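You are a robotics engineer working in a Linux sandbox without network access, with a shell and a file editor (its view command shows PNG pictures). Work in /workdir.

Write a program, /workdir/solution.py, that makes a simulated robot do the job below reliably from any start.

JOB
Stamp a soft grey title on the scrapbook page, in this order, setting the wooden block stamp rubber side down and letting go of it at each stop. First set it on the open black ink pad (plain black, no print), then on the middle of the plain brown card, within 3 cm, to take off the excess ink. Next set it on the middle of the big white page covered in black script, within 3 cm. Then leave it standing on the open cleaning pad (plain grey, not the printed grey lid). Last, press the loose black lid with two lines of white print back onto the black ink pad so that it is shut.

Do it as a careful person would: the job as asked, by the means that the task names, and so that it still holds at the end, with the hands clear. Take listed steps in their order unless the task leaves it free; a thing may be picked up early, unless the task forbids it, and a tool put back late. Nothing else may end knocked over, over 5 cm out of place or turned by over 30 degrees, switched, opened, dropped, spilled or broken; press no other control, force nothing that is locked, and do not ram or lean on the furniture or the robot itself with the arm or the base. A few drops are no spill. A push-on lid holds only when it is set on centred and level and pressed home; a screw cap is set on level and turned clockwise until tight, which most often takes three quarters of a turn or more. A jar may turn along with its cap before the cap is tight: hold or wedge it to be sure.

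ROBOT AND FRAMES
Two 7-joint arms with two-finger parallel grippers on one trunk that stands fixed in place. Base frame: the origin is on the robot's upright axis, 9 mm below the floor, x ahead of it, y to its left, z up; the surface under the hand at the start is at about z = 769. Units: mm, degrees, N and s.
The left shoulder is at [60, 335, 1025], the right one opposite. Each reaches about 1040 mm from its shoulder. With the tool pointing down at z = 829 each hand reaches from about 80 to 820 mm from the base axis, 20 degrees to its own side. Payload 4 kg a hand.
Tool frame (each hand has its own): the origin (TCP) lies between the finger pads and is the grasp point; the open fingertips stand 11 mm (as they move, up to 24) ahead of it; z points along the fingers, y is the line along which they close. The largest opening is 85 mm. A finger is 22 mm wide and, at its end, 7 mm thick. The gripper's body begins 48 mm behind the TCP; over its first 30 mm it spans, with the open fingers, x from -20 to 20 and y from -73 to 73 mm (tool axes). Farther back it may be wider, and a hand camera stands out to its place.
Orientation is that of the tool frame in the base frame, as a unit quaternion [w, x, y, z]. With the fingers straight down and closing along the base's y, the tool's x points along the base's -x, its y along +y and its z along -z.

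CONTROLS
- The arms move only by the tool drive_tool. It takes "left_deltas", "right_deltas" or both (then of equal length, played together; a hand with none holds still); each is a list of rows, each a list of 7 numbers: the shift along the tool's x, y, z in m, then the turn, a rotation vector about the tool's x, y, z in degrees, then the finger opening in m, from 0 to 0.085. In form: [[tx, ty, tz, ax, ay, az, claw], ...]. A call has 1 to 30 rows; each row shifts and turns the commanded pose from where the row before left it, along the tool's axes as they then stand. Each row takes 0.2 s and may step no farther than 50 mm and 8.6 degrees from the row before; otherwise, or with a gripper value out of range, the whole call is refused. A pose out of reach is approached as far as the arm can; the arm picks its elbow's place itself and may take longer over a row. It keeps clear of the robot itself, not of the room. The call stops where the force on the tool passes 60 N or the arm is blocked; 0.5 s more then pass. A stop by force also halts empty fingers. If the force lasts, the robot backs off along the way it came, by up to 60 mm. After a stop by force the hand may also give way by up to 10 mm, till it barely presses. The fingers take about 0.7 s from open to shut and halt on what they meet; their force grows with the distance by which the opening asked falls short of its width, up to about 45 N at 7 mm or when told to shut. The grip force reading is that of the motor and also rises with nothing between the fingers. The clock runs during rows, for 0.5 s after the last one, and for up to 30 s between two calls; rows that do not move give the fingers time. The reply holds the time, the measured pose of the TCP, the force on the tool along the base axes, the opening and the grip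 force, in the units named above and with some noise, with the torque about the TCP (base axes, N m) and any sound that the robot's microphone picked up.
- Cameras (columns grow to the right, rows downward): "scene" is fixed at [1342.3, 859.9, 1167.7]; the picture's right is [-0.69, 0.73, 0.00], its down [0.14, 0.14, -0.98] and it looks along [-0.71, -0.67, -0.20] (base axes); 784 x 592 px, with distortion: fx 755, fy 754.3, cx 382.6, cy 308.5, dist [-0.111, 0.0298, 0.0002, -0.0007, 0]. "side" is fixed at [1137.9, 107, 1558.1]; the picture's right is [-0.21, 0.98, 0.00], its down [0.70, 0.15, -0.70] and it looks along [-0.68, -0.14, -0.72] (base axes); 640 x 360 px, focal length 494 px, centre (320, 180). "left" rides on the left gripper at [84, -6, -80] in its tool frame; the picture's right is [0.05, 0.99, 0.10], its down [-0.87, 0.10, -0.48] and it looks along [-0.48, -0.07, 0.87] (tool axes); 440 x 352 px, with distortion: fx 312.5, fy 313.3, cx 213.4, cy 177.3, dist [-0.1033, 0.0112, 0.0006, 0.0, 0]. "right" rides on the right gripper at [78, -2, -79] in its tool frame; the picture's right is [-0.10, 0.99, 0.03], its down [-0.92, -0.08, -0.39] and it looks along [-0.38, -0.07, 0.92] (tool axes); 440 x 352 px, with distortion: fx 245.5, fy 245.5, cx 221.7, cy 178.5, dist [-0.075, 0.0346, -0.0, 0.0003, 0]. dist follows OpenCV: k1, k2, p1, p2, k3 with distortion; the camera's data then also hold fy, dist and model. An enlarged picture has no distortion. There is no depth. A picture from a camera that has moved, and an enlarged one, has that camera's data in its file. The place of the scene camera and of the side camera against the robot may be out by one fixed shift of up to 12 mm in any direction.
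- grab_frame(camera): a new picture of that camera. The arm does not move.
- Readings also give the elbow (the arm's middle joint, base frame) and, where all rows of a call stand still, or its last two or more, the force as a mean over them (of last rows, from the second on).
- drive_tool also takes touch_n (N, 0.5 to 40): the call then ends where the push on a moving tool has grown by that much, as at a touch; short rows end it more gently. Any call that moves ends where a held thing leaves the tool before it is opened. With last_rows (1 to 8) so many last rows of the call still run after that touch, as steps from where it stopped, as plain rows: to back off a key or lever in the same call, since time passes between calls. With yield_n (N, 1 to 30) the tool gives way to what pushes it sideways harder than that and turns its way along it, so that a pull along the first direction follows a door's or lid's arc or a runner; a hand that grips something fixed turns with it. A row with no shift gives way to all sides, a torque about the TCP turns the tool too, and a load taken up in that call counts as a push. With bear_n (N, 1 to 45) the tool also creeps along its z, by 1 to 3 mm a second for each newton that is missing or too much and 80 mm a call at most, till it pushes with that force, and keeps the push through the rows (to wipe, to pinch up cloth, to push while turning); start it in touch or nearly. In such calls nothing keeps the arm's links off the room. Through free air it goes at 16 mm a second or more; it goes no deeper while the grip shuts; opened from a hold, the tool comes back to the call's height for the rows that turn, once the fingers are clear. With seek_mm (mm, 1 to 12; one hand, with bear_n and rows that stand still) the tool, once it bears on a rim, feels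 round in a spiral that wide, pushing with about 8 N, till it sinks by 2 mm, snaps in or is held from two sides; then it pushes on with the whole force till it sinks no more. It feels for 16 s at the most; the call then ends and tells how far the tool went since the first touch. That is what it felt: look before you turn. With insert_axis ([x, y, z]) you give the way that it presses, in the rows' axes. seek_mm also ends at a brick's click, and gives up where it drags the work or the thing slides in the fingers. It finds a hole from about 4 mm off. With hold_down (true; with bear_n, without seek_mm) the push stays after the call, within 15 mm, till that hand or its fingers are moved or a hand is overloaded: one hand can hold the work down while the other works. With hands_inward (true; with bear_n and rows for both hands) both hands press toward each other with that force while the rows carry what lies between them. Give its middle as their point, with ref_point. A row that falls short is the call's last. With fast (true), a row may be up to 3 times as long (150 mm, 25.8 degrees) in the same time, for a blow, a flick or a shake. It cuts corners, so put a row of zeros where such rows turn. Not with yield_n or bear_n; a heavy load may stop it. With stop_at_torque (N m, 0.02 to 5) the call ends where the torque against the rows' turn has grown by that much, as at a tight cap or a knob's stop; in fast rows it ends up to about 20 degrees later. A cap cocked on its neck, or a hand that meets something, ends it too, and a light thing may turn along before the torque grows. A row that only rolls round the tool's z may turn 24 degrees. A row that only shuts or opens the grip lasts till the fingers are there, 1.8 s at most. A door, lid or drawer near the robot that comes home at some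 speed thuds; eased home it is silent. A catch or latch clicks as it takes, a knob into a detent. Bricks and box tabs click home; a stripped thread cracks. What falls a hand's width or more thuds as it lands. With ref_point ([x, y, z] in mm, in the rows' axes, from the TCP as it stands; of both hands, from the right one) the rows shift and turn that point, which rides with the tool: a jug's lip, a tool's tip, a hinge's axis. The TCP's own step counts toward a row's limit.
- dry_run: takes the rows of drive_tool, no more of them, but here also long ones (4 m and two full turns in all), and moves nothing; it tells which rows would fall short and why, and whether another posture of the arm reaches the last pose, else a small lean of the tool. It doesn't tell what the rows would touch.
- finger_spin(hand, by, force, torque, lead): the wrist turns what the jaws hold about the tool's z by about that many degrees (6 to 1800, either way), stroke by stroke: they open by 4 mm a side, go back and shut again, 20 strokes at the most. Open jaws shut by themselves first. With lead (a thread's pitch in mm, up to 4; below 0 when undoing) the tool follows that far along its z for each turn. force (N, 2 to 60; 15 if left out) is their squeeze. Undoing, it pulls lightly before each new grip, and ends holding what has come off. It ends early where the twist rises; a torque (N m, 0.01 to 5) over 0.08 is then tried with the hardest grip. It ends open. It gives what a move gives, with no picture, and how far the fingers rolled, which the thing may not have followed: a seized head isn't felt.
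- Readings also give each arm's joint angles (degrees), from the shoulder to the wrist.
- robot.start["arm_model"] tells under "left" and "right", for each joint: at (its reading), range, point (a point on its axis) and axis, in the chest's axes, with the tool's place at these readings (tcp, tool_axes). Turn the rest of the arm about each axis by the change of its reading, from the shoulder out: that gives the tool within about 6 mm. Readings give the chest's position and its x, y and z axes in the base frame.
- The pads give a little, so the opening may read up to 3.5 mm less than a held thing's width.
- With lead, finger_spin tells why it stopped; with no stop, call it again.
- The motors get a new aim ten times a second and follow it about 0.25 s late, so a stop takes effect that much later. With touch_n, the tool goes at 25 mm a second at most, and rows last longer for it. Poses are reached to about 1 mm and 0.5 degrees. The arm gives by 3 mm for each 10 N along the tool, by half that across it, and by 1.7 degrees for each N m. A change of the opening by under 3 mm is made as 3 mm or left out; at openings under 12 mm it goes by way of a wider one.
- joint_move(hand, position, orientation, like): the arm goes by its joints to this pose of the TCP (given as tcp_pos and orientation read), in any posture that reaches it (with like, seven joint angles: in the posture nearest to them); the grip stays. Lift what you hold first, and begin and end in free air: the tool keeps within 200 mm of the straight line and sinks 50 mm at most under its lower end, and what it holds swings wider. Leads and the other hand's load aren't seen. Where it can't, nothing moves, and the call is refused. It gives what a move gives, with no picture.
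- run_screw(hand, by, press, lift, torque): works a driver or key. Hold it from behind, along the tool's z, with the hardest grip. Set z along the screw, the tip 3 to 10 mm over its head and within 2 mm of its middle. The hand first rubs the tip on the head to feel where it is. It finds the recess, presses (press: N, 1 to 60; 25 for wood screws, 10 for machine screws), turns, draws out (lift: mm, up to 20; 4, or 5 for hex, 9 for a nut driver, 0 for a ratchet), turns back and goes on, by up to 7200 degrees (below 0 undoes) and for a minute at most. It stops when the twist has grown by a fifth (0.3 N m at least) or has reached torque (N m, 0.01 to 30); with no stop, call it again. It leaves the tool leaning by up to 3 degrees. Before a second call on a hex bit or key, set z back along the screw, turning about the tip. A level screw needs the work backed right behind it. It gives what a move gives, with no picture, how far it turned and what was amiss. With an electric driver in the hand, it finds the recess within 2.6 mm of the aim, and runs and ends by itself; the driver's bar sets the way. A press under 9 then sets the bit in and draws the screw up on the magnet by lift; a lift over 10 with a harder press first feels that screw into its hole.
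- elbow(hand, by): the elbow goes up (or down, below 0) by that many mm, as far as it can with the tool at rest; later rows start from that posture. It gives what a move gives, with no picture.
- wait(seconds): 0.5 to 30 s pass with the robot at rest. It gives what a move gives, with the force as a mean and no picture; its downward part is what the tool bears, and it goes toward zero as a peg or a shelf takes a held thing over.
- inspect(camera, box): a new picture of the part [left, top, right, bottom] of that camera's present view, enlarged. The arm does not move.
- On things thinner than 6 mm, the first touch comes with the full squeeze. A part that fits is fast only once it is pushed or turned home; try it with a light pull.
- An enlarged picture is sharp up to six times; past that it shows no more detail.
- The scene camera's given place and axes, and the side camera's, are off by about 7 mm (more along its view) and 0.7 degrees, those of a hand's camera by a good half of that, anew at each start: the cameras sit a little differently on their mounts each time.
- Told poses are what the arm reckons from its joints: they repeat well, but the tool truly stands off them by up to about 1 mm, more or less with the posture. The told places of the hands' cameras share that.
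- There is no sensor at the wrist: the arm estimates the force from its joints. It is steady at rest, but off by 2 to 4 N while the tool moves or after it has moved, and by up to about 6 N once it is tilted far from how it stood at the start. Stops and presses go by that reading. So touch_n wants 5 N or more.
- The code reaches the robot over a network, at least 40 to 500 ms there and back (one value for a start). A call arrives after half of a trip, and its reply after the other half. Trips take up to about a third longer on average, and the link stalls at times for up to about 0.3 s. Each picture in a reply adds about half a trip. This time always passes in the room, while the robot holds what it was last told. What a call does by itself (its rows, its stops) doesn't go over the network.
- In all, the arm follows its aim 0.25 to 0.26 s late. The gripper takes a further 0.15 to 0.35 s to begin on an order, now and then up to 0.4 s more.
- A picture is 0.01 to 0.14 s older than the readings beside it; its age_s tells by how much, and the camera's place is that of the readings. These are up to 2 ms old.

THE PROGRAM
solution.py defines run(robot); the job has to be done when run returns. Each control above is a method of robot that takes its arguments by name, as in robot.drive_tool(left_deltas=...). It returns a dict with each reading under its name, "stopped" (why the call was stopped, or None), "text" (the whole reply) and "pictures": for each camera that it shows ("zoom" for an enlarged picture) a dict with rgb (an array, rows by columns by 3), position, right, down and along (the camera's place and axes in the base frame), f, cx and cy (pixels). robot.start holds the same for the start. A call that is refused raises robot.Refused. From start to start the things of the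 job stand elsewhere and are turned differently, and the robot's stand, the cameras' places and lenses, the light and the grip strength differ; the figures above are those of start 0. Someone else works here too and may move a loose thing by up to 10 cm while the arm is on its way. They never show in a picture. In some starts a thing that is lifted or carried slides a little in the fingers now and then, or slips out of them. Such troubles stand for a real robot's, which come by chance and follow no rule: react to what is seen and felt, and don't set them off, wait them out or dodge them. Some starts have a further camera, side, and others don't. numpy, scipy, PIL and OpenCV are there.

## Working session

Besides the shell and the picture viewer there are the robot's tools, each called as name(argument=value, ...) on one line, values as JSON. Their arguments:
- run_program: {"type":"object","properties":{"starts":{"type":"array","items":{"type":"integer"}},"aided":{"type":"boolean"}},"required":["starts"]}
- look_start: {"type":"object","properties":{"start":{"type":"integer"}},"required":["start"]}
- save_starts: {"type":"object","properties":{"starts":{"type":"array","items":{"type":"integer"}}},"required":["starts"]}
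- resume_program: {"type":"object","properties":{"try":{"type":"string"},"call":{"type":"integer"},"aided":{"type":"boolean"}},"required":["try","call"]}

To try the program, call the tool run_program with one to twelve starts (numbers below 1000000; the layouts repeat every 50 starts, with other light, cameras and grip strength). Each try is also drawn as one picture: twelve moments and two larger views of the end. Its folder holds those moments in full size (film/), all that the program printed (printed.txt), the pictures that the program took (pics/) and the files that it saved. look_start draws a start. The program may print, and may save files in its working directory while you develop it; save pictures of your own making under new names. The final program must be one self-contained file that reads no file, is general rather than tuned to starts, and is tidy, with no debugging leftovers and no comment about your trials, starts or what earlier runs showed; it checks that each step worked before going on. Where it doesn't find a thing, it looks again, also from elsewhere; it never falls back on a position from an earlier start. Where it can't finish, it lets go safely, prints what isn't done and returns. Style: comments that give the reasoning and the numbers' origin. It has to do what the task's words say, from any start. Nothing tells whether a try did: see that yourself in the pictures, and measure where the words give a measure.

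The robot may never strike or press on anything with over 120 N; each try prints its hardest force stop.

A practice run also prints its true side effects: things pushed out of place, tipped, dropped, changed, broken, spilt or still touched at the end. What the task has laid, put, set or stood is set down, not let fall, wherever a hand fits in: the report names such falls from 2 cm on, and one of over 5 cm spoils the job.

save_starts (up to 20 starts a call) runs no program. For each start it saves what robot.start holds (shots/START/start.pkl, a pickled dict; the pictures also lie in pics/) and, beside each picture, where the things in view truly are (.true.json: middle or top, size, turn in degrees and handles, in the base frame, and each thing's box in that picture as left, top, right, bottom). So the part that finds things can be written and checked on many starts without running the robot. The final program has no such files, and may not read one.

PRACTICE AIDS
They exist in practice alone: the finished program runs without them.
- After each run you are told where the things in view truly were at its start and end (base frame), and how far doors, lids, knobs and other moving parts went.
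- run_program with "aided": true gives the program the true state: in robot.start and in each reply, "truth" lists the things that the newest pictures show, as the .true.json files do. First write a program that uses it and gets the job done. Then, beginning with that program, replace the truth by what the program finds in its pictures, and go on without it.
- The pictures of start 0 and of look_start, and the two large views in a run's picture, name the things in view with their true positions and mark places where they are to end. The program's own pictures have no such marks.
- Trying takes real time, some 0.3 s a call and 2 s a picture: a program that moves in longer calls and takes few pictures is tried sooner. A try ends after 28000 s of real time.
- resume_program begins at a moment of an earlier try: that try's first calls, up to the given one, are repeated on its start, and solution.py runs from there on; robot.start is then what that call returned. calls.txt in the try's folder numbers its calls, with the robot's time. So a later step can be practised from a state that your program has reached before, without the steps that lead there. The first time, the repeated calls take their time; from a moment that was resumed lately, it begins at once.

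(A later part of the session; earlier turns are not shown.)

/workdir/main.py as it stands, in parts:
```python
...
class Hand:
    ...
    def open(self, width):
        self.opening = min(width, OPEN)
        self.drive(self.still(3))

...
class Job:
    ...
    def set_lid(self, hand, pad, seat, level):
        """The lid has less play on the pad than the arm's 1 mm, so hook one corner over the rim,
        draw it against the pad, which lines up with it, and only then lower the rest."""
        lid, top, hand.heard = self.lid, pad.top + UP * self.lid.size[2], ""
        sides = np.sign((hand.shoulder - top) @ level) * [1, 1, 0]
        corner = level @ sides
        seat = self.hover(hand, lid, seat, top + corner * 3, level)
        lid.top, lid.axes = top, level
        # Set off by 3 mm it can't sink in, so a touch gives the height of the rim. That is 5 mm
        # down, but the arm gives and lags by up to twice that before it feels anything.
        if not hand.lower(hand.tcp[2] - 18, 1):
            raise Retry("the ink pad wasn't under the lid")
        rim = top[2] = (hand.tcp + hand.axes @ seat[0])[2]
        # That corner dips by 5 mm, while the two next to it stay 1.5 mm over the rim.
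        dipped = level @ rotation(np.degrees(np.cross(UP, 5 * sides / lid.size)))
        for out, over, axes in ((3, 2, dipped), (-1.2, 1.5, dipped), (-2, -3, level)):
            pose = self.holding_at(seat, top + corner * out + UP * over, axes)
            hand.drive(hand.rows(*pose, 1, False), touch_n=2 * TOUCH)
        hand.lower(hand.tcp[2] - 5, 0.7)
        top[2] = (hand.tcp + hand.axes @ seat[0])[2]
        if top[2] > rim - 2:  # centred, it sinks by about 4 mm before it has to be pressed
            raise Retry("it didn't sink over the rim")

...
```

run_program(starts=[36,39,112], aided=true)

```text
start 36: the program ran to its end; ended at 653 s after 401 calls; force stops 0; side effects: ink black was pushed out of place; ink black/cap is still touched; picture: runs/037_start36/film.png
truly, at the start (base frame, mm): road trip stamp middle [865.0, 3.0, 776.0], turned -123.0 degrees; black ink pad middle [798.0, -73.0, 769.0], turned -2.0 degrees; kraft card middle [918.0, 444.0, 763.0], its own corners [[969.0, 406.0, 763.0], [969.0, 482.0, 763.0], [868.0, 482.0, 763.0], [867.0, 406.0, 763.0]], 100% lying open; script scrapbook page middle [836.0, 230.0, 763.0], its own corners [[981.0, 70.0, 763.0], [996.0, 374.0, 763.0], [692.0, 390.0, 763.0], [676.0, 86.0, 763.0]], 100% lying open; stamp cleaning pad middle [456.0, 74.0, 769.0], turned 171.0 degrees; stamp cleaning pad lid middle [459.0, 211.0, 767.0], turned 48.0 degrees; pencil middle [566.0, 364.0, 767.0], turned 86.0 degrees; stylus middle [531.0, 384.0, 767.0], turned 86.0 degrees; journaling pen middle [613.0, 357.0, 767.0], turned 72.0 degrees; punch lever middle [518.0, -319.0, 800.0], turned to -0.0 degrees (shut 0.0, open 12.0); teal ink pad lid middle [553.0, 100.0, 775.0], turned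 87.0 degrees; teal ink pad middle [553.0, 100.0, 769.0], turned 87.0 degrees; tag punch middle [525.0, -320.0, 778.0], turned 86.0 degrees; paper pad's cover middle [588.0, -173.0, 769.0], turned to -0.0 degrees (shut 0.0, open 180.0); teal dotted pad sheet middle [588.0, -173.0, 767.0], its own corners [[659.0, -253.0, 767.0], [667.0, -101.0, 767.0], [517.0, -92.0, 768.0], [508.0, -245.0, 768.0]], 100% lying open; paper pad middle [586.0, -173.0, 766.0], turned 87.0 degrees
truly, at the end (base frame, mm): road trip stamp middle [884.0, 31.0, 776.0], turned -126.0 degrees; black ink pad middle [829.0, -13.0, 769.0], turned -2.0 degrees; kraft card middle [918.0, 444.0, 763.0], its own corners [[969.0, 406.0, 763.0], [969.0, 482.0, 763.0], [868.0, 482.0, 763.0], [867.0, 406.0, 763.0]], 100% lying open; script scrapbook page middle [836.0, 230.0, 763.0], its own corners [[981.0, 70.0, 763.0], [996.0, 374.0, 763.0], [692.0, 390.0, 763.0], [676.0, 86.0, 763.0]], 100% lying open; stamp cleaning pad middle [456.0, 74.0, 769.0], turned 171.0 degrees; black ink pad lid middle [829.0, -12.0, 776.0], turned -2.0 degrees; paper burnisher middle [929.0, -37.0, 766.0], turned -125.0 degrees; pink dotted paper middle [779.0, -188.0, 764.0], its own corners [[858.0, -260.0, 764.0], [851.0, -108.0, 764.0], [699.0, -115.0, 764.0], [706.0, -268.0, 764.0]], 100% lying open; green sprig paper middle [772.0, -196.0, 764.0], its own corners [[845.0, -275.0, 764.0], [851.0, -122.0, 764.0], [699.0, -116.0, 764.0], [693.0, -269.0, 764.0]], 100% lying open; yellow check paper middle [766.0, -203.0, 763.0], its own corners [[832.0, -288.0, 763.0], [851.0, -137.0, 763.0], [700.0, -118.0, 763.0], [680.0, -269.0, 763.0]], 100% lying open; mint card middle [942.0, -178.0, 763.0], its own corners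 [[993.0, -217.0, 763.0], [993.0, -140.0, 763.0], [892.0, -140.0, 763.0], [891.0, -216.0, 763.0]], 100% lying open; paper pad's cover middle [588.0, -173.0, 769.0], turned to -0.0 degrees (shut 0.0, open 180.0); teal dotted pad sheet middle [588.0, -173.0, 767.0], its own corners [[659.0, -253.0, 767.0], [667.0, -101.0, 767.0], [517.0, -92.0, 768.0], [508.0, -245.0, 768.0]], 100% lying open; paper pad middle [586.0, -173.0, 766.0], turned 87.0 degrees; teal ink pad lid middle [553.0, 100.0, 775.0], turned 87.0 degrees; teal ink pad middle [553.0, 100.0, 769.0], turned 87.0 degrees
truly, parts that move: punch lever turns from 0 (shut) to 12 (open) degrees: -0 at the start, -0 to -0 on the way, -0 at the end; paper pad's cover turns from 0 (shut) to 180 (open) degrees: -0 at the start, -0 to -0 on the way, -0 at the end; embossing crank turns from 0 (shut) to 1440 (open) degrees: 0 at the start, 0 to 0 on the way, 0 at the end; embossing folder's lid turns from 0 (shut) to 110 (open) degrees: -0 at the start, -0 to -0 on the way, -0 at the end; embossing folder slides from 0 (shut) to 200 (open) mm: 0 at the start, 0 to 0 on the way, 0 at the end
0 34 {'A': ' 7 7 7 7 7 10', 'B': ' 7 7 7 7 7 7', 'C': ' 7 7 7 7 7 x'}

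start 39: the program ran to its end; ended at 604 s after 394 calls; force stops 0; side effects: ink black was pushed out of place; ink black/cap is still touched; picture: runs/037_start39/film.png
truly, at the start (base frame, mm): road trip stamp middle [644.0, 62.0, 767.0], turned -177.0 degrees; black ink pad middle [553.0, 75.0, 760.0], turned 70.0 degrees; kraft card middle [644.0, -382.0, 755.0], its own corners [[587.0, -353.0, 755.0], [600.0, -428.0, 755.0], [700.0, -411.0, 755.0], [687.0, -336.0, 755.0]], 100% lying open; script scrapbook page middle [688.0, -157.0, 755.0], its own corners [[518.0, -24.0, 755.0], [555.0, -327.0, 755.0], [857.0, -290.0, 755.0], [821.0, 13.0, 755.0]], 100% lying open; stamp cleaning pad middle [660.0, -47.0, 761.0], turned -80.0 degrees; glue stick cap middle [499.0, 395.0, 834.0], turned -84.0 degrees; mint card middle [513.0, 227.0, 755.0], its own corners [[457.0, 256.0, 755.0], [469.0, 181.0, 755.0], [570.0, 198.0, 755.0], [557.0, 273.0, 755.0]], 100% lying open; paper burnisher middle [575.0, 150.0, 757.0], turned 7.0 degrees; glue stick middle [499.0, 395.0, 795.0], turned -84.0 degrees; ink dauber middle [445.0, 385.0, 782.0], turned -83.0 degrees; pink dotted paper middle [673.0, 265.0, 755.0], its own corners [[582.0, 322.0, 755.0], [615.0, 174.0, 755.0], [764.0, 207.0, 755.0], [731.0, 356.0, 755.0]], 100% lying open; green sprig paper middle [678.0, 273.0, 755.0], its own corners [[592.0, 339.0, 755.0], [612.0, 188.0, 755.0], [763.0, 208.0, 755.0], [743.0, 359.0, 755.0]], 100% lying open; yellow check paper middle [683.0, 282.0, 755.0], its own corners [[603.0, 355.0, 755.0], [610.0, 202.0, 755.0], [763.0, 209.0, 755.0], [756.0, 362.0, 755.0]], 100% lying open; embossing crank middle [707.0, 452.0, 877.0], turned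 to 0.0 degrees (shut 0.0, open 1440.0); long white offcut middle [477.0, -498.0, 753.0], its own corners [[459.0, -421.0, 753.0], [486.0, -577.0, 753.0], [495.0, -575.0, 753.0], [468.0, -419.0, 753.0]], 100% lying open; yellow honeycomb tag middle [645.0, -532.0, 767.0], its own corners [[640.0, -515.0, 767.0], [637.0, -549.0, 768.0], [654.0, -549.0, 768.0], [650.0, -515.0, 767.0]], 100% lying open
truly, at the end (base frame, mm): road trip stamp middle [644.0, 62.0, 767.0], turned -177.0 degrees; black ink pad middle [586.0, 9.0, 760.0], turned 73.0 degrees; kraft card middle [644.0, -382.0, 755.0], its own corners [[587.0, -353.0, 755.0], [600.0, -428.0, 755.0], [700.0, -411.0, 755.0], [687.0, -336.0, 755.0]], 100% lying open; script scrapbook page middle [702.0, -167.0, 755.0], its own corners [[518.0, -55.0, 755.0], [591.0, -351.0, 755.0], [887.0, -278.0, 755.0], [813.0, 18.0, 755.0]], 100% lying open; stamp cleaning pad middle [662.0, -59.0, 761.0], turned -74.0 degrees; black ink pad lid middle [586.0, 9.0, 774.0], turned -107.0 degrees; paper burnisher middle [575.0, 150.0, 757.0], turned 7.0 degrees; mint card middle [513.0, 227.0, 755.0], its own corners [[457.0, 256.0, 755.0], [469.0, 181.0, 755.0], [570.0, 198.0, 755.0], [557.0, 273.0, 755.0]], 100% lying open; pink dotted paper middle [673.0, 265.0, 755.0], its own corners [[582.0, 322.0, 755.0], [615.0, 174.0, 755.0], [764.0, 207.0, 755.0], [731.0, 356.0, 755.0]], 100% lying open; green sprig paper middle [678.0, 273.0, 755.0], its own corners [[592.0, 339.0, 755.0], [612.0, 188.0, 755.0], [763.0, 208.0, 755.0], [743.0, 359.0, 755.0]], 100% lying open; yellow check paper middle [683.0, 282.0, 755.0], its own corners [[603.0, 355.0, 755.0], [610.0, 202.0, 755.0], [763.0, 209.0, 755.0], [756.0, 362.0, 755.0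]], 100% lying open; sage flowered scrap middle [574.0, -558.0, 765.0], its own corners [[555.0, -543.0, 764.0], [556.0, -575.0, 764.0], [592.0, -574.0, 766.0], [591.0, -542.0, 766.0]], 100% lying open; long white offcut middle [477.0, -498.0, 753.0], its own corners [[459.0, -421.0, 753.0], [486.0, -577.0, 753.0], [495.0, -575.0, 753.0], [468.0, -419.0, 753.0]], 100% lying open; white paper tab middle [581.0, -604.0, 767.0], its own corners [[565.0, -600.0, 766.0], [566.0, -612.0, 766.0], [596.0, -609.0, 767.0], [595.0, -597.0, 767.0]], 100% lying open; kraft paper strip middle [591.0, -596.0, 768.0], its own corners [[584.0, -559.0, 768.0], [587.0, -633.0, 767.0], [599.0, -633.0, 767.0], [596.0, -558.0, 768.0]], 100% lying open; narrow paper strip middle [608.0, -542.0, 766.0], its own corners [[559.0, -535.0, 765.0], [558.0, -543.0, 765.0], [658.0, -549.0, 767.0], [658.0, -541.0, 767.0]], 100% lying open
truly, parts that move: embossing crank turns from 0 (shut) to 1440 (open) degrees: 0 at the start, 0 to 0 on the way, 0 at the end; embossing folder's lid turns from 0 (shut) to 110 (open) degrees: -0 at the start, -0 to -0 on the way, -0 at the end; embossing folder slides from 0 (shut) to 200 (open) mm: 0 at the start, 0 to 0 on the way, 0 at the end; punch lever turns from 0 (shut) to 12 (open) degrees: -0 at the start, -0 to -0 on the way, -0 at the end; paper pad's cover turns from 0 (shut) to 180 (open) degrees: -0 at the start, -0 to -0 on the way, -0 at the end
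3 7 {'A': ' 7 7 7 7 x 10', 'B': ' 7 7 7 7 7 7', 'C': ' 7 7 7 7 7 7'}

start 112: the program ran to its end; ended at 528 s after 388 calls; force stops 0; side effects: ink black was pushed out of place; ink black/cap is still touched; picture: runs/037_start112/film.png
truly, at the start (base frame, mm): road trip stamp middle [697.0, -26.0, 781.0], turned 177.0 degrees; black ink pad middle [624.0, -91.0, 774.0], turned -39.0 degrees; kraft card middle [549.0, -539.0, 768.0], its own corners [[499.0, -499.0, 768.0], [498.0, -576.0, 768.0], [599.0, -578.0, 768.0], [601.0, -502.0, 768.0]], 100% lying open; script scrapbook page middle [635.0, -326.0, 768.0], its own corners [[493.0, -163.0, 768.0], [472.0, -467.0, 768.0], [776.0, -489.0, 768.0], [797.0, -184.0, 768.0]], 100% lying open; stamp cleaning pad middle [776.0, -235.0, 775.0], turned 150.0 degrees; glue stick cap middle [640.0, 250.0, 848.0], turned -50.0 degrees; embossing crank middle [676.0, 274.0, 891.0], turned to 0.0 degrees (shut 0.0, open 1440.0); mint card middle [536.0, 84.0, 768.0], its own corners [[486.0, 123.0, 768.0], [484.0, 47.0, 768.0], [586.0, 45.0, 768.0], [588.0, 121.0, 768.0]], 100% lying open; ink dauber middle [499.0, 252.0, 796.0], turned -94.0 degrees; glue stick middle [640.0, 250.0, 809.0], turned -50.0 degrees; paper burnisher middle [531.0, -11.0, 771.0], turned 22.0 degrees; pink dotted paper middle [700.0, 91.0, 769.0], its own corners [[622.0, 165.0, 769.0], [626.0, 12.0, 769.0], [778.0, 17.0, 769.0], [774.0, 169.0, 769.0]], 100% lying open; green sprig paper middle [707.0, 98.0, 769.0], its own corners [[635.0, 179.0, 769.0], [626.0, 27.0, 769.0], [778.0, 18.0, 769.0], [787.0, 170.0, 769.0]], 100% lying open; yellow check paper middle [713.0, 106.0, 768.0], its own corners [[649.0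, 192.0, 768.0], [627.0, 42.0, 768.0], [778.0, 19.0, 768.0], [800.0, 170.0, 768.0]], 100% lying open; embossing folder's lid middle [580.0, 390.0, 806.0], turned to -0.0 degrees (shut 0.0, open 110.0); embossing folder middle [584.0, 390.0, 801.0], slid to 0.0 (shut 0.0, open 200.0)
truly, at the end (base frame, mm): road trip stamp middle [697.0, -26.0, 781.0], turned 177.0 degrees; black ink pad middle [697.0, -88.0, 774.0], turned -42.0 degrees; kraft card middle [549.0, -539.0, 768.0], its own corners [[499.0, -499.0, 768.0], [498.0, -576.0, 768.0], [599.0, -578.0, 768.0], [601.0, -502.0, 768.0]], 100% lying open; script scrapbook page middle [635.0, -326.0, 768.0], its own corners [[493.0, -163.0, 768.0], [472.0, -467.0, 768.0], [776.0, -489.0, 768.0], [797.0, -184.0, 768.0]], 100% lying open; stamp cleaning pad middle [776.0, -235.0, 775.0], turned 150.0 degrees; black ink pad lid middle [698.0, -88.0, 787.0], turned -42.0 degrees; pink dotted paper middle [700.0, 91.0, 769.0], its own corners [[622.0, 165.0, 769.0], [626.0, 12.0, 769.0], [778.0, 17.0, 769.0], [774.0, 169.0, 769.0]], 100% lying open; paper burnisher middle [531.0, -11.0, 771.0], turned 22.0 degrees; green sprig paper middle [707.0, 98.0, 769.0], its own corners [[635.0, 179.0, 769.0], [626.0, 27.0, 769.0], [778.0, 18.0, 769.0], [787.0, 170.0, 769.0]], 100% lying open; yellow check paper middle [713.0, 106.0, 768.0], its own corners [[649.0, 192.0, 768.0], [627.0, 42.0, 768.0], [778.0, 19.0, 768.0], [800.0, 170.0, 768.0]], 100% lying open; mint card middle [536.0, 84.0, 768.0], its own corners [[486.0, 123.0, 768.0], [484.0, 47.0, 768.0], [586.0, 45.0, 768.0], [588.0, 121.0, 768.0]], 100% lying open; paper pad's cover middle [890.0, 73.0, 774.0], turned to -0.0 degrees (shut 0.0, open 180.0); teal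 ink pad lid middle [921.0, -201.0, 780.0], turned -94.0 degrees; teal dotted pad sheet middle [891.0, 72.0, 772.0], its own corners [[821.0, 154.0, 772.0], [810.0, 2.0, 772.0], [960.0, -9.0, 773.0], [972.0, 143.0, 773.0]], 100% lying open; teal ink pad middle [921.0, -201.0, 774.0], turned -94.0 degrees; paper pad middle [892.0, 72.0, 771.0], turned -94.0 degrees
truly, parts that move: embossing crank turns from 0 (shut) to 1440 (open) degrees: 0 at the start, 0 to 0 on the way, 0 at the end; embossing folder's lid turns from 0 (shut) to 110 (open) degrees: -0 at the start, -0 to -0 on the way, -0 at the end; embossing folder slides from 0 (shut) to 200 (open) mm: 0 at the start, 0 to 0 on the way, 0 at the end; paper pad's cover turns from 0 (shut) to 180 (open) degrees: -0 at the start, -0 to -0 on the way, -0 at the end
3 22 {'A': ' 7 7 7 7 10 7', 'B': ' 7 7 7 7 7 7', 'C': ' 7 7 7 7 7 7'}
```

```bash
cd /workdir && python3 - <<'E'
s=open('main.py').read()
def ed(a,b):
    global s
    assert s.count(a)==1,a
    s=s.replace(a,b)
ed("""        # That corner dips by 5 mm, while the two next to it stay 1.5 mm over the rim.
""","""        # That corner dips by 5 mm, while the two next to it stay 1.5 mm over the rim. Levelling
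        # swings its wall off the pad, so it draws on by 3 mm meanwhile, which keeps it hooked.
""")
ed("((3, 2, dipped), (-1.2, 1.5, dipped), (-2, -3, level))","((3, 2, dipped), (-1, 1.5, dipped), (-4, -3, level))")
open('main.py','w').write(s)
E
cp main.py main_v11.py; cp main.py solution.py; awk 'length>100' solution.py | wc -l; python3 -c "import solution"; diff main_v9.py main.py | grep -c '^[<>]'
```

```text
0
40
```

run_program(starts=[36,45,46,47,48,49,86,293,225,319,228], aided=false)

```text
start 36: the program ran to its end; ended at 479 s after 272 calls; force stops 0; side effects: none; picture: runs/038_start36/film.png
truly, at the start (base frame, mm): road trip stamp middle [865.0, 3.0, 776.0], turned -123.0 degrees; black ink pad middle [798.0, -73.0, 769.0], turned -2.0 degrees; kraft card middle [918.0, 444.0, 763.0], its own corners [[969.0, 406.0, 763.0], [969.0, 482.0, 763.0], [868.0, 482.0, 763.0], [867.0, 406.0, 763.0]], 100% lying open; script scrapbook page middle [836.0, 230.0, 763.0], its own corners [[981.0, 70.0, 763.0], [996.0, 374.0, 763.0], [692.0, 390.0, 763.0], [676.0, 86.0, 763.0]], 100% lying open; stamp cleaning pad middle [456.0, 74.0, 769.0], turned 171.0 degrees; stamp cleaning pad lid middle [459.0, 211.0, 767.0], turned 48.0 degrees; pencil middle [566.0, 364.0, 767.0], turned 86.0 degrees; stylus middle [531.0, 384.0, 767.0], turned 86.0 degrees; journaling pen middle [613.0, 357.0, 767.0], turned 72.0 degrees; punch lever middle [518.0, -319.0, 800.0], turned to -0.0 degrees (shut 0.0, open 12.0); teal ink pad lid middle [553.0, 100.0, 775.0], turned 87.0 degrees; teal ink pad middle [553.0, 100.0, 769.0], turned 87.0 degrees; tag punch middle [525.0, -320.0, 778.0], turned 86.0 degrees; paper pad's cover middle [588.0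, -173.0, 769.0], turned to -0.0 degrees (shut 0.0, open 180.0); teal dotted pad sheet middle [588.0, -173.0, 767.0], its own corners [[659.0, -253.0, 767.0], [667.0, -101.0, 767.0], [517.0, -92.0, 768.0], [508.0, -245.0, 768.0]], 100% lying open; paper pad middle [586.0, -173.0, 766.0], turned 87.0 degrees
truly, at the end (base frame, mm): road trip stamp middle [456.0, 74.0, 788.0], turned -169.0 degrees; black ink pad middle [800.0, -69.0, 769.0], turned -2.0 degrees; kraft card middle [918.0, 444.0, 763.0], its own corners [[969.0, 405.0, 763.0], [969.0, 482.0, 763.0], [868.0, 482.0, 763.0], [867.0, 406.0, 763.0]], 100% lying open; script scrapbook page middle [836.0, 230.0, 763.0], its own corners [[981.0, 70.0, 763.0], [996.0, 374.0, 763.0], [692.0, 390.0, 763.0], [676.0, 86.0, 763.0]], 100% lying open; stamp cleaning pad middle [456.0, 74.0, 769.0], turned 171.0 degrees; button box lid middle [643.0, 692.0, 838.0], turned 81.0 degrees; eraser middle [598.0, 523.0, 769.0], turned 125.0 degrees; stylus middle [531.0, 384.0, 767.0], turned 86.0 degrees; button box middle [643.0, 692.0, 802.0], turned 81.0 degrees; punch lever middle [518.0, -319.0, 800.0], turned to -0.0 degrees (shut 0.0, open 12.0); embossing crank middle [746.0, -373.0, 886.0], turned to 0.0 degrees (shut 0.0, open 1440.0); pencil middle [566.0, 364.0, 767.0], turned 86.0 degrees; journaling pen middle [613.0, 357.0, 767.0], turned 72.0 degrees; coffee mug middle [767.0, 536.0, 810.0], turned 83.0 degrees; tag punch middle [525.0, -320.0, 778.0], turned 86.0 degrees; embossing machine middle [758.0, -478.0, 820.0], turned 97.0 degrees
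truly, parts that move: punch lever turns from 0 (shut) to 12 (open) degrees: -0 at the start, -0 to -0 on the way, -0 at the end; paper pad's cover turns from 0 (shut) to 180 (open) degrees: -0 at the start, -0 to -0 on the way, -0 at the end; embossing crank turns from 0 (shut) to 1440 (open) degrees: 0 at the start, 0 to 0 on the way, 0 at the end; embossing folder's lid turns from 0 (shut) to 110 (open) degrees: -0 at the start, -0 to -0 on the way, -0 at the end; embossing folder slides from 0 (shut) to 200 (open) mm: 0 at the start, 0 to 0 on the way, 0 at the end; album cover turns from 0 (shut) to 180 (open) degrees: -0 at the start, -0 to -0 on the way, -0 at the end
Done: finding the things.
Done: setting the stamp on the ink pad.
Done: setting the stamp on the brown card.
Done: setting the stamp on the page.
Done: setting the stamp on the cleaning pad.
Done: checking the title.
Done: shutting the ink pad.
Done: checking that the stamp still stands on the cleaning pad.

start 45: the program ran to its end; ended at 456 s after 262 calls; force stops 0; side effects: none; picture: runs/038_start45/film.png
truly, at the start (base frame, mm): road trip stamp middle [526.0, 16.0, 766.0], turned -32.0 degrees; black ink pad middle [662.0, 36.0, 759.0], turned 175.0 degrees; kraft card middle [531.0, -465.0, 754.0], its own corners [[480.0, -427.0, 754.0], [480.0, -503.0, 754.0], [582.0, -503.0, 754.0], [582.0, -427.0, 754.0]], 100% lying open; script scrapbook page middle [612.0, -250.0, 754.0], its own corners [[466.0, -91.0, 754.0], [452.0, -396.0, 754.0], [757.0, -410.0, 754.0], [771.0, -105.0, 754.0]], 100% lying open; stamp cleaning pad middle [789.0, -222.0, 760.0], turned -22.0 degrees; glue stick cap middle [616.0, 329.0, 833.0], turned -70.0 degrees; mint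 card middle [503.0, 157.0, 754.0], its own corners [[452.0, 195.0, 754.0], [452.0, 119.0, 754.0], [554.0, 119.0, 754.0], [554.0, 195.0, 754.0]], 100% lying open; paper burnisher middle [498.0, 82.0, 757.0], turned -24.0 degrees; ink dauber middle [462.0, 325.0, 781.0], turned -93.0 degrees; glue stick middle [616.0, 329.0, 794.0], turned -70.0 degrees; pink dotted paper middle [667.0, 168.0, 754.0], its own corners [[587.0, 240.0, 754.0], [595.0, 88.0, 754.0], [747.0, 96.0, 754.0], [739.0, 248.0, 754.0]], 100% lying open; green sprig paper middle [673.0, 175.0, 754.0], its own corners [[600.0, 254.0, 754.0], [595.0, 102.0, 754.0], [747.0, 97.0, 754.0], [752.0, 249.0, 754.0]], 100% lying open; yellow check paper middle [680.0, 183.0, 754.0], its own corners [[613.0, 268.0, 754.0], [595.0, 117.0, 754.0], [746.0, 98.0, 754.0], [765.0, 249.0, 754.0]], 100% lying open; embossing crank middle [724.0, 360.0, 877.0], turned to 0.0 degrees (shut 0.0, open 1440.0); embossing folder's lid middle [617.0, 465.0, 791.0], turned to -0.0 degrees (shut 0.0, open 110.0); embossing folder middle [621.0, 466.0, 786.0], slid to 0.0 (shut 0.0, open 200.0)
truly, at the end (base frame, mm): road trip stamp middle [789.0, -222.0, 779.0], turned -19.0 degrees; black ink pad middle [665.0, 38.0, 759.0], turned 175.0 degrees; kraft card middle [531.0, -464.0, 754.0], its own corners [[480.0, -427.0, 754.0], [481.0, -503.0, 754.0], [583.0, -502.0, 754.0], [582.0, -426.0, 754.0]], 100% lying open; script scrapbook page middle [612.0, -250.0, 754.0], its own corners [[466.0, -91.0, 754.0], [452.0, -396.0, 754.0], [757.0, -410.0, 754.0], [771.0, -105.0, 754.0]], 100% lying open; stamp cleaning pad middle [789.0, -222.0, 760.0], turned -22.0 degrees; embossing folder's lid middle [617.0, 465.0, 791.0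], turned to -0.0 degrees (shut 0.0, open 110.0); yellow honeycomb tag middle [507.0, -613.0, 766.0], its own corners [[505.0, -596.0, 766.0], [496.0, -629.0, 767.0], [513.0, -631.0, 767.0], [514.0, -597.0, 766.0]], 100% lying open; floral die cut middle [479.0, -620.0, 767.0], its own corners [[474.0, -598.0, 767.0], [466.0, -639.0, 767.0], [485.0, -643.0, 767.0], [493.0, -602.0, 767.0]], 100% lying open; narrow paper strip middle [469.0, -617.0, 765.0], its own corners [[422.0, -601.0, 764.0], [420.0, -610.0, 764.0], [517.0, -632.0, 766.0], [519.0, -624.0, 766.0]], 100% lying open; embossing folder middle [621.0, 466.0, 786.0], slid to 0.0 (shut 0.0, open 200.0); orange paper strip middle [501.0, -640.0, 767.0], its own corners [[455.0, -629.0, 768.0], [453.0, -640.0, 768.0], [548.0, -652.0, 767.0], [549.0, -641.0, 767.0]], 100% lying open; cream paper strip middle [562.0, -612.0, 766.0], its own corners [[487.0, -597.0, 766.0], [486.0, -613.0, 766.0], [638.0, -627.0, 766.0], [639.0, -611.0, 766.0]], 100% lying open; sage flowered scrap middle [433.0, -627.0, 764.0], its own corners [[417.0, -609.0, 764.0], [413.0, -641.0, 764.0], [448.0, -646.0, 765.0], [453.0, -614.0, 765.0]], 100% lying open; white square card middle [485.0, -659.0, 766.0], its own corners [[453.0, -616.0, 766.0], [441.0, -691.0, 765.0], [517.0, -703.0, 766.0], [528.0, -627.0, 766.0]], 100% lying open; gear lever photo middle [561.0, -662.0, 770.0], its own corners [[488.0, -607.0, 772.0], [482.0, -708.0, 768.0], [634.0, -717.0, 768.0], [640.0, -616.0, 772.0]], 100% lying open; truck photo middle [558.0, -665.0, 769.0], its own corners [[486.0, -609.0, 772.0], [479.0, -710.0, 767.0], [631.0, -721.0, 767.0], [638.0, -620.0, 772.0]], 100% lying open
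truly, parts that move: embossing crank turns from 0 (shut) to 1440 (open) degrees: 0 at the start, 0 to 0 on the way, 0 at the end; embossing folder's lid turns from 0 (shut) to 110 (open) degrees: -0 at the start, -0 to -0 on the way, -0 at the end; embossing folder slides from 0 (shut) to 200 (open) mm: 0 at the start, 0 to 0 on the way, 0 at the end; album cover turns from 0 (shut) to 180 (open) degrees: -0 at the start, -0 to -0 on the way, -0 at the end; paper pad's cover turns from 0 (shut) to 180 (open) degrees: -0 at the start, -0 to -0 on the way, -0 at the end
Done: finding the things.
Done: setting the stamp on the ink pad.
Done: setting the stamp on the brown card.
Done: setting the stamp on the page.
Done: setting the stamp on the cleaning pad.
Done: checking the title.
Done: shutting the ink pad.
Done: checking that the stamp still stands on the cleaning pad.

start 46: the program ran to its end; ended at 451 s after 265 calls; force stops 0; side effects: none; picture: runs/038_start46/film.png
truly, at the start (base frame, mm): road trip stamp middle [525.0, 42.0, 766.0], turned -175.0 degrees; black ink pad middle [621.0, 11.0, 759.0], turned -90.0 degrees; kraft card middle [509.0, -415.0, 754.0], its own corners [[460.0, -375.0, 754.0], [457.0, -451.0, 754.0], [559.0, -455.0, 754.0], [561.0, -379.0, 754.0]], 100% lying open; script scrapbook page middle [597.0, -203.0, 754.0], its own corners [[457.0, -39.0, 754.0], [433.0, -343.0, 754.0], [737.0, -367.0, 754.0], [761.0, -63.0, 754.0]], 100% lying open; stamp cleaning pad middle [985.0, -296.0, 759.0], turned 52.0 degrees; mint card middle [502.0, 208.0, 754.0], its own corners [[453.0, 248.0, 754.0], [450.0, 171.0, 754.0], [552.0, 168.0, 754.0], [554.0, 244.0, 754.0]], 100% lying open; paper burnisher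 middle [491.0, 107.0, 757.0], turned 2.0 degrees; glue stick cap middle [563.0, 360.0, 833.0], turned -89.0 degrees; pink dotted paper middle [666.0, 213.0, 755.0], its own corners [[588.0, 288.0, 755.0], [591.0, 135.0, 754.0], [744.0, 138.0, 755.0], [741.0, 291.0, 755.0]], 100% lying open; glue stick middle [563.0, 360.0, 794.0], turned -89.0 degrees; green sprig paper middle [673.0, 220.0, 754.0], its own corners [[602.0, 302.0, 754.0], [592.0, 150.0, 754.0], [744.0, 139.0, 754.0], [754.0, 291.0, 754.0]], 100% lying open; yellow check paper middle [679.0, 228.0, 754.0], its own corners [[616.0, 315.0, 754.0], [592.0, 164.0, 754.0], [743.0, 141.0, 754.0], [766.0, 291.0, 754.0]], 100% lying open; ink dauber middle [466.0, 376.0, 781.0], turned -95.0 degrees; embossing crank middle [738.0, 397.0, 877.0], turned to 0.0 degrees (shut 0.0, open 1440.0); black ink pad lid middle [778.0, 24.0, 757.0], turned -95.0 degrees; blank gift tag middle [790.0, 349.0, 754.0], its own corners [[820.0, 369.0, 754.0], [752.0, 375.0, 754.0], [748.0, 330.0, 754.0], [817.0, 324.0, 754.0]], 100% lying open
truly, at the end (base frame, mm): road trip stamp middle [986.0, -297.0, 778.0], turned -158.0 degrees; black ink pad middle [623.0, 9.0, 759.0], turned -90.0 degrees; kraft card middle [510.0, -415.0, 754.0], its own corners [[460.0, -375.0, 754.0], [458.0, -452.0, 754.0], [559.0, -455.0, 754.0], [562.0, -379.0, 754.0]], 100% lying open; script scrapbook page middle [597.0, -203.0, 754.0], its own corners [[457.0, -39.0, 754.0], [433.0, -343.0, 754.0], [737.0, -367.0, 754.0], [761.0, -63.0, 754.0]], 100% lying open; stamp cleaning pad middle [985.0, -296.0, 759.0], turned 52.0 degrees; yellow honeycomb tag middle [481.0, -562.0, 768.0], its own corners [[480.0, -545.0, 767.0], [469.0, -577.0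, 768.0], [486.0, -581.0, 768.0], [489.0, -547.0, 767.0]], 100% lying open; glue stick cap middle [563.0, 360.0, 833.0], turned -89.0 degrees; cream paper strip middle [536.0, -563.0, 767.0], its own corners [[461.0, -545.0, 767.0], [459.0, -562.0, 767.0], [611.0, -580.0, 767.0], [613.0, -564.0, 767.0]], 100% lying open; floral die cut middle [453.0, -569.0, 768.0], its own corners [[449.0, -546.0, 768.0], [439.0, -587.0, 768.0], [458.0, -591.0, 768.0], [467.0, -550.0, 769.0]], 100% lying open; orange paper strip middle [474.0, -589.0, 769.0], its own corners [[428.0, -577.0, 769.0], [427.0, -588.0, 769.0], [521.0, -602.0, 768.0], [522.0, -591.0, 768.0]], 100% lying open; narrow paper strip middle [443.0, -565.0, 767.0], its own corners [[396.0, -548.0, 766.0], [394.0, -556.0, 766.0], [490.0, -582.0, 767.0], [492.0, -574.0, 767.0]], 100% lying open; gear lever photo middle [533.0, -613.0, 771.0], its own corners [[462.0, -555.0, 773.0], [453.0, -656.0, 769.0], [604.0, -670.0, 769.0], [614.0, -569.0, 774.0]], 100% lying open; truck photo middle [530.0, -616.0, 770.0], its own corners [[460.0, -557.0, 773.0], [449.0, -658.0, 769.0], [601.0, -674.0, 769.0], [611.0, -573.0, 773.0]], 100% lying open; barcode strip middle [529.0, -616.0, 769.0], its own corners [[380.0, -581.0, 771.0], [378.0, -595.0, 770.0], [677.0, -651.0, 767.0], [680.0, -637.0, 767.0]], 100% lying open; embossing folder's lid middle [636.0, 507.0, 792.0], turned to -0.0 degrees (shut 0.0, open 110.0); white square card middle [457.0, -607.0, 767.0], its own corners [[427.0, -563.0, 767.0], [413.0, -638.0, 767.0], [488.0, -652.0, 767.0], [502.0, -577.0, 768.0]], 100% lying open
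truly, parts that move: embossing crank turns from 0 (shut) to 1440 (open) degrees: 0 at the start, 0 to 0 on the way, 0 at the end; embossing folder's lid turns from 0 (shut) to 110 (open) degrees: -0 at the start, -0 to -0 on the way, -0 at the end; embossing folder slides from 0 (shut) to 200 (open) mm: 0 at the start, 0 to 0 on the way, 0 at the end; album cover turns from 0 (shut) to 180 (open) degrees: -0 at the start, -0 to -0 on the way, -0 at the end; paper pad's cover turns from 0 (shut) to 180 (open) degrees: -0 at the start, -0 to -0 on the way, -0 at the end
Done: finding the things.
Done: setting the stamp on the ink pad.
Done: setting the stamp on the brown card.
Done: setting the stamp on the page.
Done: setting the stamp on the cleaning pad.
Done: checking the title.
Done: shutting the ink pad.
Done: checking that the stamp still stands on the cleaning pad.

start 47: the program ran to its end; ended at 406 s after 258 calls; force stops 0; side effects: none; picture: runs/038_start47/film.png
truly, at the start (base frame, mm): road trip stamp middle [650.0, -124.0, 779.0], turned 151.0 degrees; black ink pad middle [699.0, -33.0, 772.0], turned -133.0 degrees; kraft card middle [578.0, -524.0, 766.0], its own corners [[527.0, -486.0, 766.0], [527.0, -562.0, 766.0], [629.0, -563.0, 766.0], [629.0, -486.0, 766.0]], 100% lying open; script scrapbook page middle [659.0, -310.0, 766.0], its own corners [[514.0, -150.0, 766.0], [499.0, -455.0, 766.0], [804.0, -470.0, 766.0], [819.0, -165.0, 766.0]], 100% lying open; stamp cleaning pad middle [850.0, -297.0, 772.0], turned 104.0 degrees; glue stick cap middle [627.0, 301.0, 845.0], turned -112.0 degrees; ink dauber middle [511.0, 265.0, 794.0], turned -93.0 degrees; mint card middle [552.0, 98.0, 766.0],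 its own corners [[501.0, 136.0, 766.0], [501.0, 60.0, 766.0], [602.0, 60.0, 766.0], [602.0, 136.0, 766.0]], 100% lying open; glue stick middle [627.0, 301.0, 806.0], turned -112.0 degrees; embossing crank middle [729.0, 300.0, 889.0], turned to 0.0 degrees (shut 0.0, open 1440.0); paper burnisher middle [544.0, -31.0, 769.0], turned -6.0 degrees; pink dotted paper middle [715.0, 108.0, 767.0], its own corners [[635.0, 180.0, 767.0], [643.0, 28.0, 767.0], [795.0, 36.0, 767.0], [788.0, 188.0, 767.0]], 100% lying open; green sprig paper middle [722.0, 116.0, 766.0], its own corners [[648.0, 195.0, 766.0], [643.0, 42.0, 766.0], [795.0, 37.0, 766.0], [801.0, 189.0, 766.0]], 100% lying open; yellow check paper middle [728.0, 123.0, 766.0], its own corners [[662.0, 208.0, 766.0], [643.0, 57.0, 766.0], [794.0, 38.0, 766.0], [813.0, 190.0, 766.0]], 100% lying open; embossing folder's lid middle [634.0, 416.0, 804.0], turned to -0.0 degrees (shut 0.0, open 110.0); embossing folder middle [638.0, 416.0, 799.0], slid to 0.0 (shut 0.0, open 200.0)
truly, at the end (base frame, mm): road trip stamp middle [848.0, -298.0, 791.0], turned 133.0 degrees; black ink pad middle [704.0, -32.0, 772.0], turned -133.0 degrees; kraft card middle [578.0, -525.0, 766.0], its own corners [[527.0, -486.0, 766.0], [527.0, -563.0, 766.0], [629.0, -563.0, 766.0], [629.0, -487.0, 766.0]], 100% lying open; script scrapbook page middle [659.0, -310.0, 766.0], its own corners [[514.0, -150.0, 766.0], [499.0, -455.0, 766.0], [804.0, -470.0, 766.0], [819.0, -165.0, 766.0]], 100% lying open; stamp cleaning pad middle [850.0, -297.0, 772.0], turned 104.0 degrees; narrow paper strip middle [516.0, -676.0, 779.0], its own corners [[468.0, -661.0, 777.0], [466.0, -669.0, 777.0], [564.0, -692.0, 779.0], [566.0, -684.0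, 779.0]], 100% lying open; floral die cut middle [526.0, -680.0, 780.0], its own corners [[521.0, -657.0, 780.0], [513.0, -698.0, 780.0], [532.0, -702.0, 780.0], [539.0, -661.0, 780.0]], 100% lying open; embossing folder's lid middle [634.0, 416.0, 804.0], turned to -0.0 degrees (shut 0.0, open 110.0); yellow honeycomb tag middle [554.0, -673.0, 779.0], its own corners [[552.0, -655.0, 779.0], [543.0, -688.0, 780.0], [560.0, -691.0, 780.0], [561.0, -656.0, 779.0]], 100% lying open; sage flowered scrap middle [479.0, -686.0, 777.0], its own corners [[464.0, -668.0, 776.0], [459.0, -700.0, 777.0], [495.0, -705.0, 778.0], [499.0, -673.0, 778.0]], 100% lying open; long white offcut middle [394.0, -611.0, 764.0], its own corners [[389.0, -532.0, 764.0], [390.0, -690.0, 764.0], [399.0, -690.0, 764.0], [398.0, -532.0, 764.0]], 100% lying open; orange paper strip middle [548.0, -700.0, 780.0], its own corners [[501.0, -689.0, 781.0], [500.0, -700.0, 781.0], [594.0, -711.0, 780.0], [596.0, -700.0, 780.0]], 100% lying open; cream paper strip middle [609.0, -671.0, 779.0], its own corners [[534.0, -656.0, 779.0], [533.0, -672.0, 779.0], [684.0, -687.0, 779.0], [686.0, -670.0, 779.0]], 100% lying open; white square card middle [531.0, -718.0, 779.0], its own corners [[499.0, -675.0, 779.0], [488.0, -750.0, 778.0], [563.0, -762.0, 779.0], [575.0, -687.0, 779.0]], 100% lying open; kraft paper strip middle [490.0, -726.0, 780.0], its own corners [[489.0, -688.0, 780.0], [480.0, -763.0, 780.0], [492.0, -764.0, 779.0], [501.0, -690.0, 780.0]], 100% lying open; white paper tab middle [478.0, -733.0, 779.0], its own corners [[464.0, -726.0, 779.0], [463.0, -738.0, 778.0], [493.0, -740.0, 779.0], [494.0, -728.0, 779.0]], 100% lying open
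truly, parts that move: embossing crank turns from 0 (shut) to 1440 (open) degrees: 0 at the start, 0 to 0 on the way, 0 at the end; embossing folder's lid turns from 0 (shut) to 110 (open) degrees: -0 at the start, -0 to -0 on the way, -0 at the end; embossing folder slides from 0 (shut) to 200 (open) mm: 0 at the start, 0 to 0 on the way, 0 at the end; paper pad's cover turns from 0 (shut) to 180 (open) degrees: -0 at the start, -0 to -0 on the way, -0 at the end; album cover turns from 0 (shut) to 180 (open) degrees: -0 at the start, -0 to -0 on the way, -0 at the end
Done: finding the things.
Done: setting the stamp on the ink pad.
Done: setting the stamp on the brown card.
Done: setting the stamp on the page.
Done: setting the stamp on the cleaning pad.
Done: checking the title.
Done: shutting the ink pad.
Done: checking that the stamp still stands on the cleaning pad.

start 48: the program ran to its end; ended at 401 s after 255 calls; force stops 0; side effects: none; picture: runs/038_start48/film.png
truly, at the start (base frame, mm): road trip stamp middle [537.0, -82.0, 771.0], turned -89.0 degrees; black ink pad middle [670.0, -89.0, 764.0], turned -6.0 degrees; kraft card middle [503.0, -536.0, 759.0], its own corners [[455.0, -496.0, 759.0], [451.0, -572.0, 759.0], [552.0, -577.0, 759.0], [556.0, -501.0, 759.0]], 100% lying open; script scrapbook page middle [595.0, -326.0, 759.0], its own corners [[458.0, -160.0, 759.0], [428.0, -463.0, 759.0], [732.0, -493.0, 759.0], [762.0, -190.0, 759.0]], 100% lying open; stamp cleaning pad middle [698.0, -246.0, 765.0], turned 111.0 degrees; glue stick cap middle [577.0, 240.0, 838.0], turned -95.0 degrees; ink dauber middle [476.0, 256.0, 786.0], turned -96.0 degrees; mint card middle [508.0, 87.0, 759.0], its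 own corners [[459.0, 127.0, 759.0], [455.0, 51.0, 759.0], [557.0, 46.0, 759.0], [561.0, 122.0, 759.0]], 100% lying open; glue stick middle [577.0, 240.0, 799.0], turned -95.0 degrees; paper burnisher middle [501.0, -10.0, 761.0], turned -4.0 degrees; embossing crank middle [695.0, 270.0, 882.0], turned to 0.0 degrees (shut 0.0, open 1440.0); coffee mug middle [650.0, -635.0, 805.0], turned -99.0 degrees; embossing folder's lid middle [582.0, 368.0, 797.0], turned to -0.0 degrees (shut 0.0, open 110.0); pink dotted paper middle [672.0, 88.0, 760.0], its own corners [[596.0, 165.0, 760.0], [596.0, 12.0, 759.0], [748.0, 12.0, 760.0], [748.0, 165.0, 760.0]], 100% lying open; green sprig paper middle [679.0, 96.0, 759.0], its own corners [[610.0, 178.0, 759.0], [596.0, 26.0, 759.0], [748.0, 13.0, 759.0], [762.0, 165.0, 759.0]], 100% lying open; embossing folder middle [585.0, 368.0, 791.0], slid to 0.0 (shut 0.0, open 200.0)
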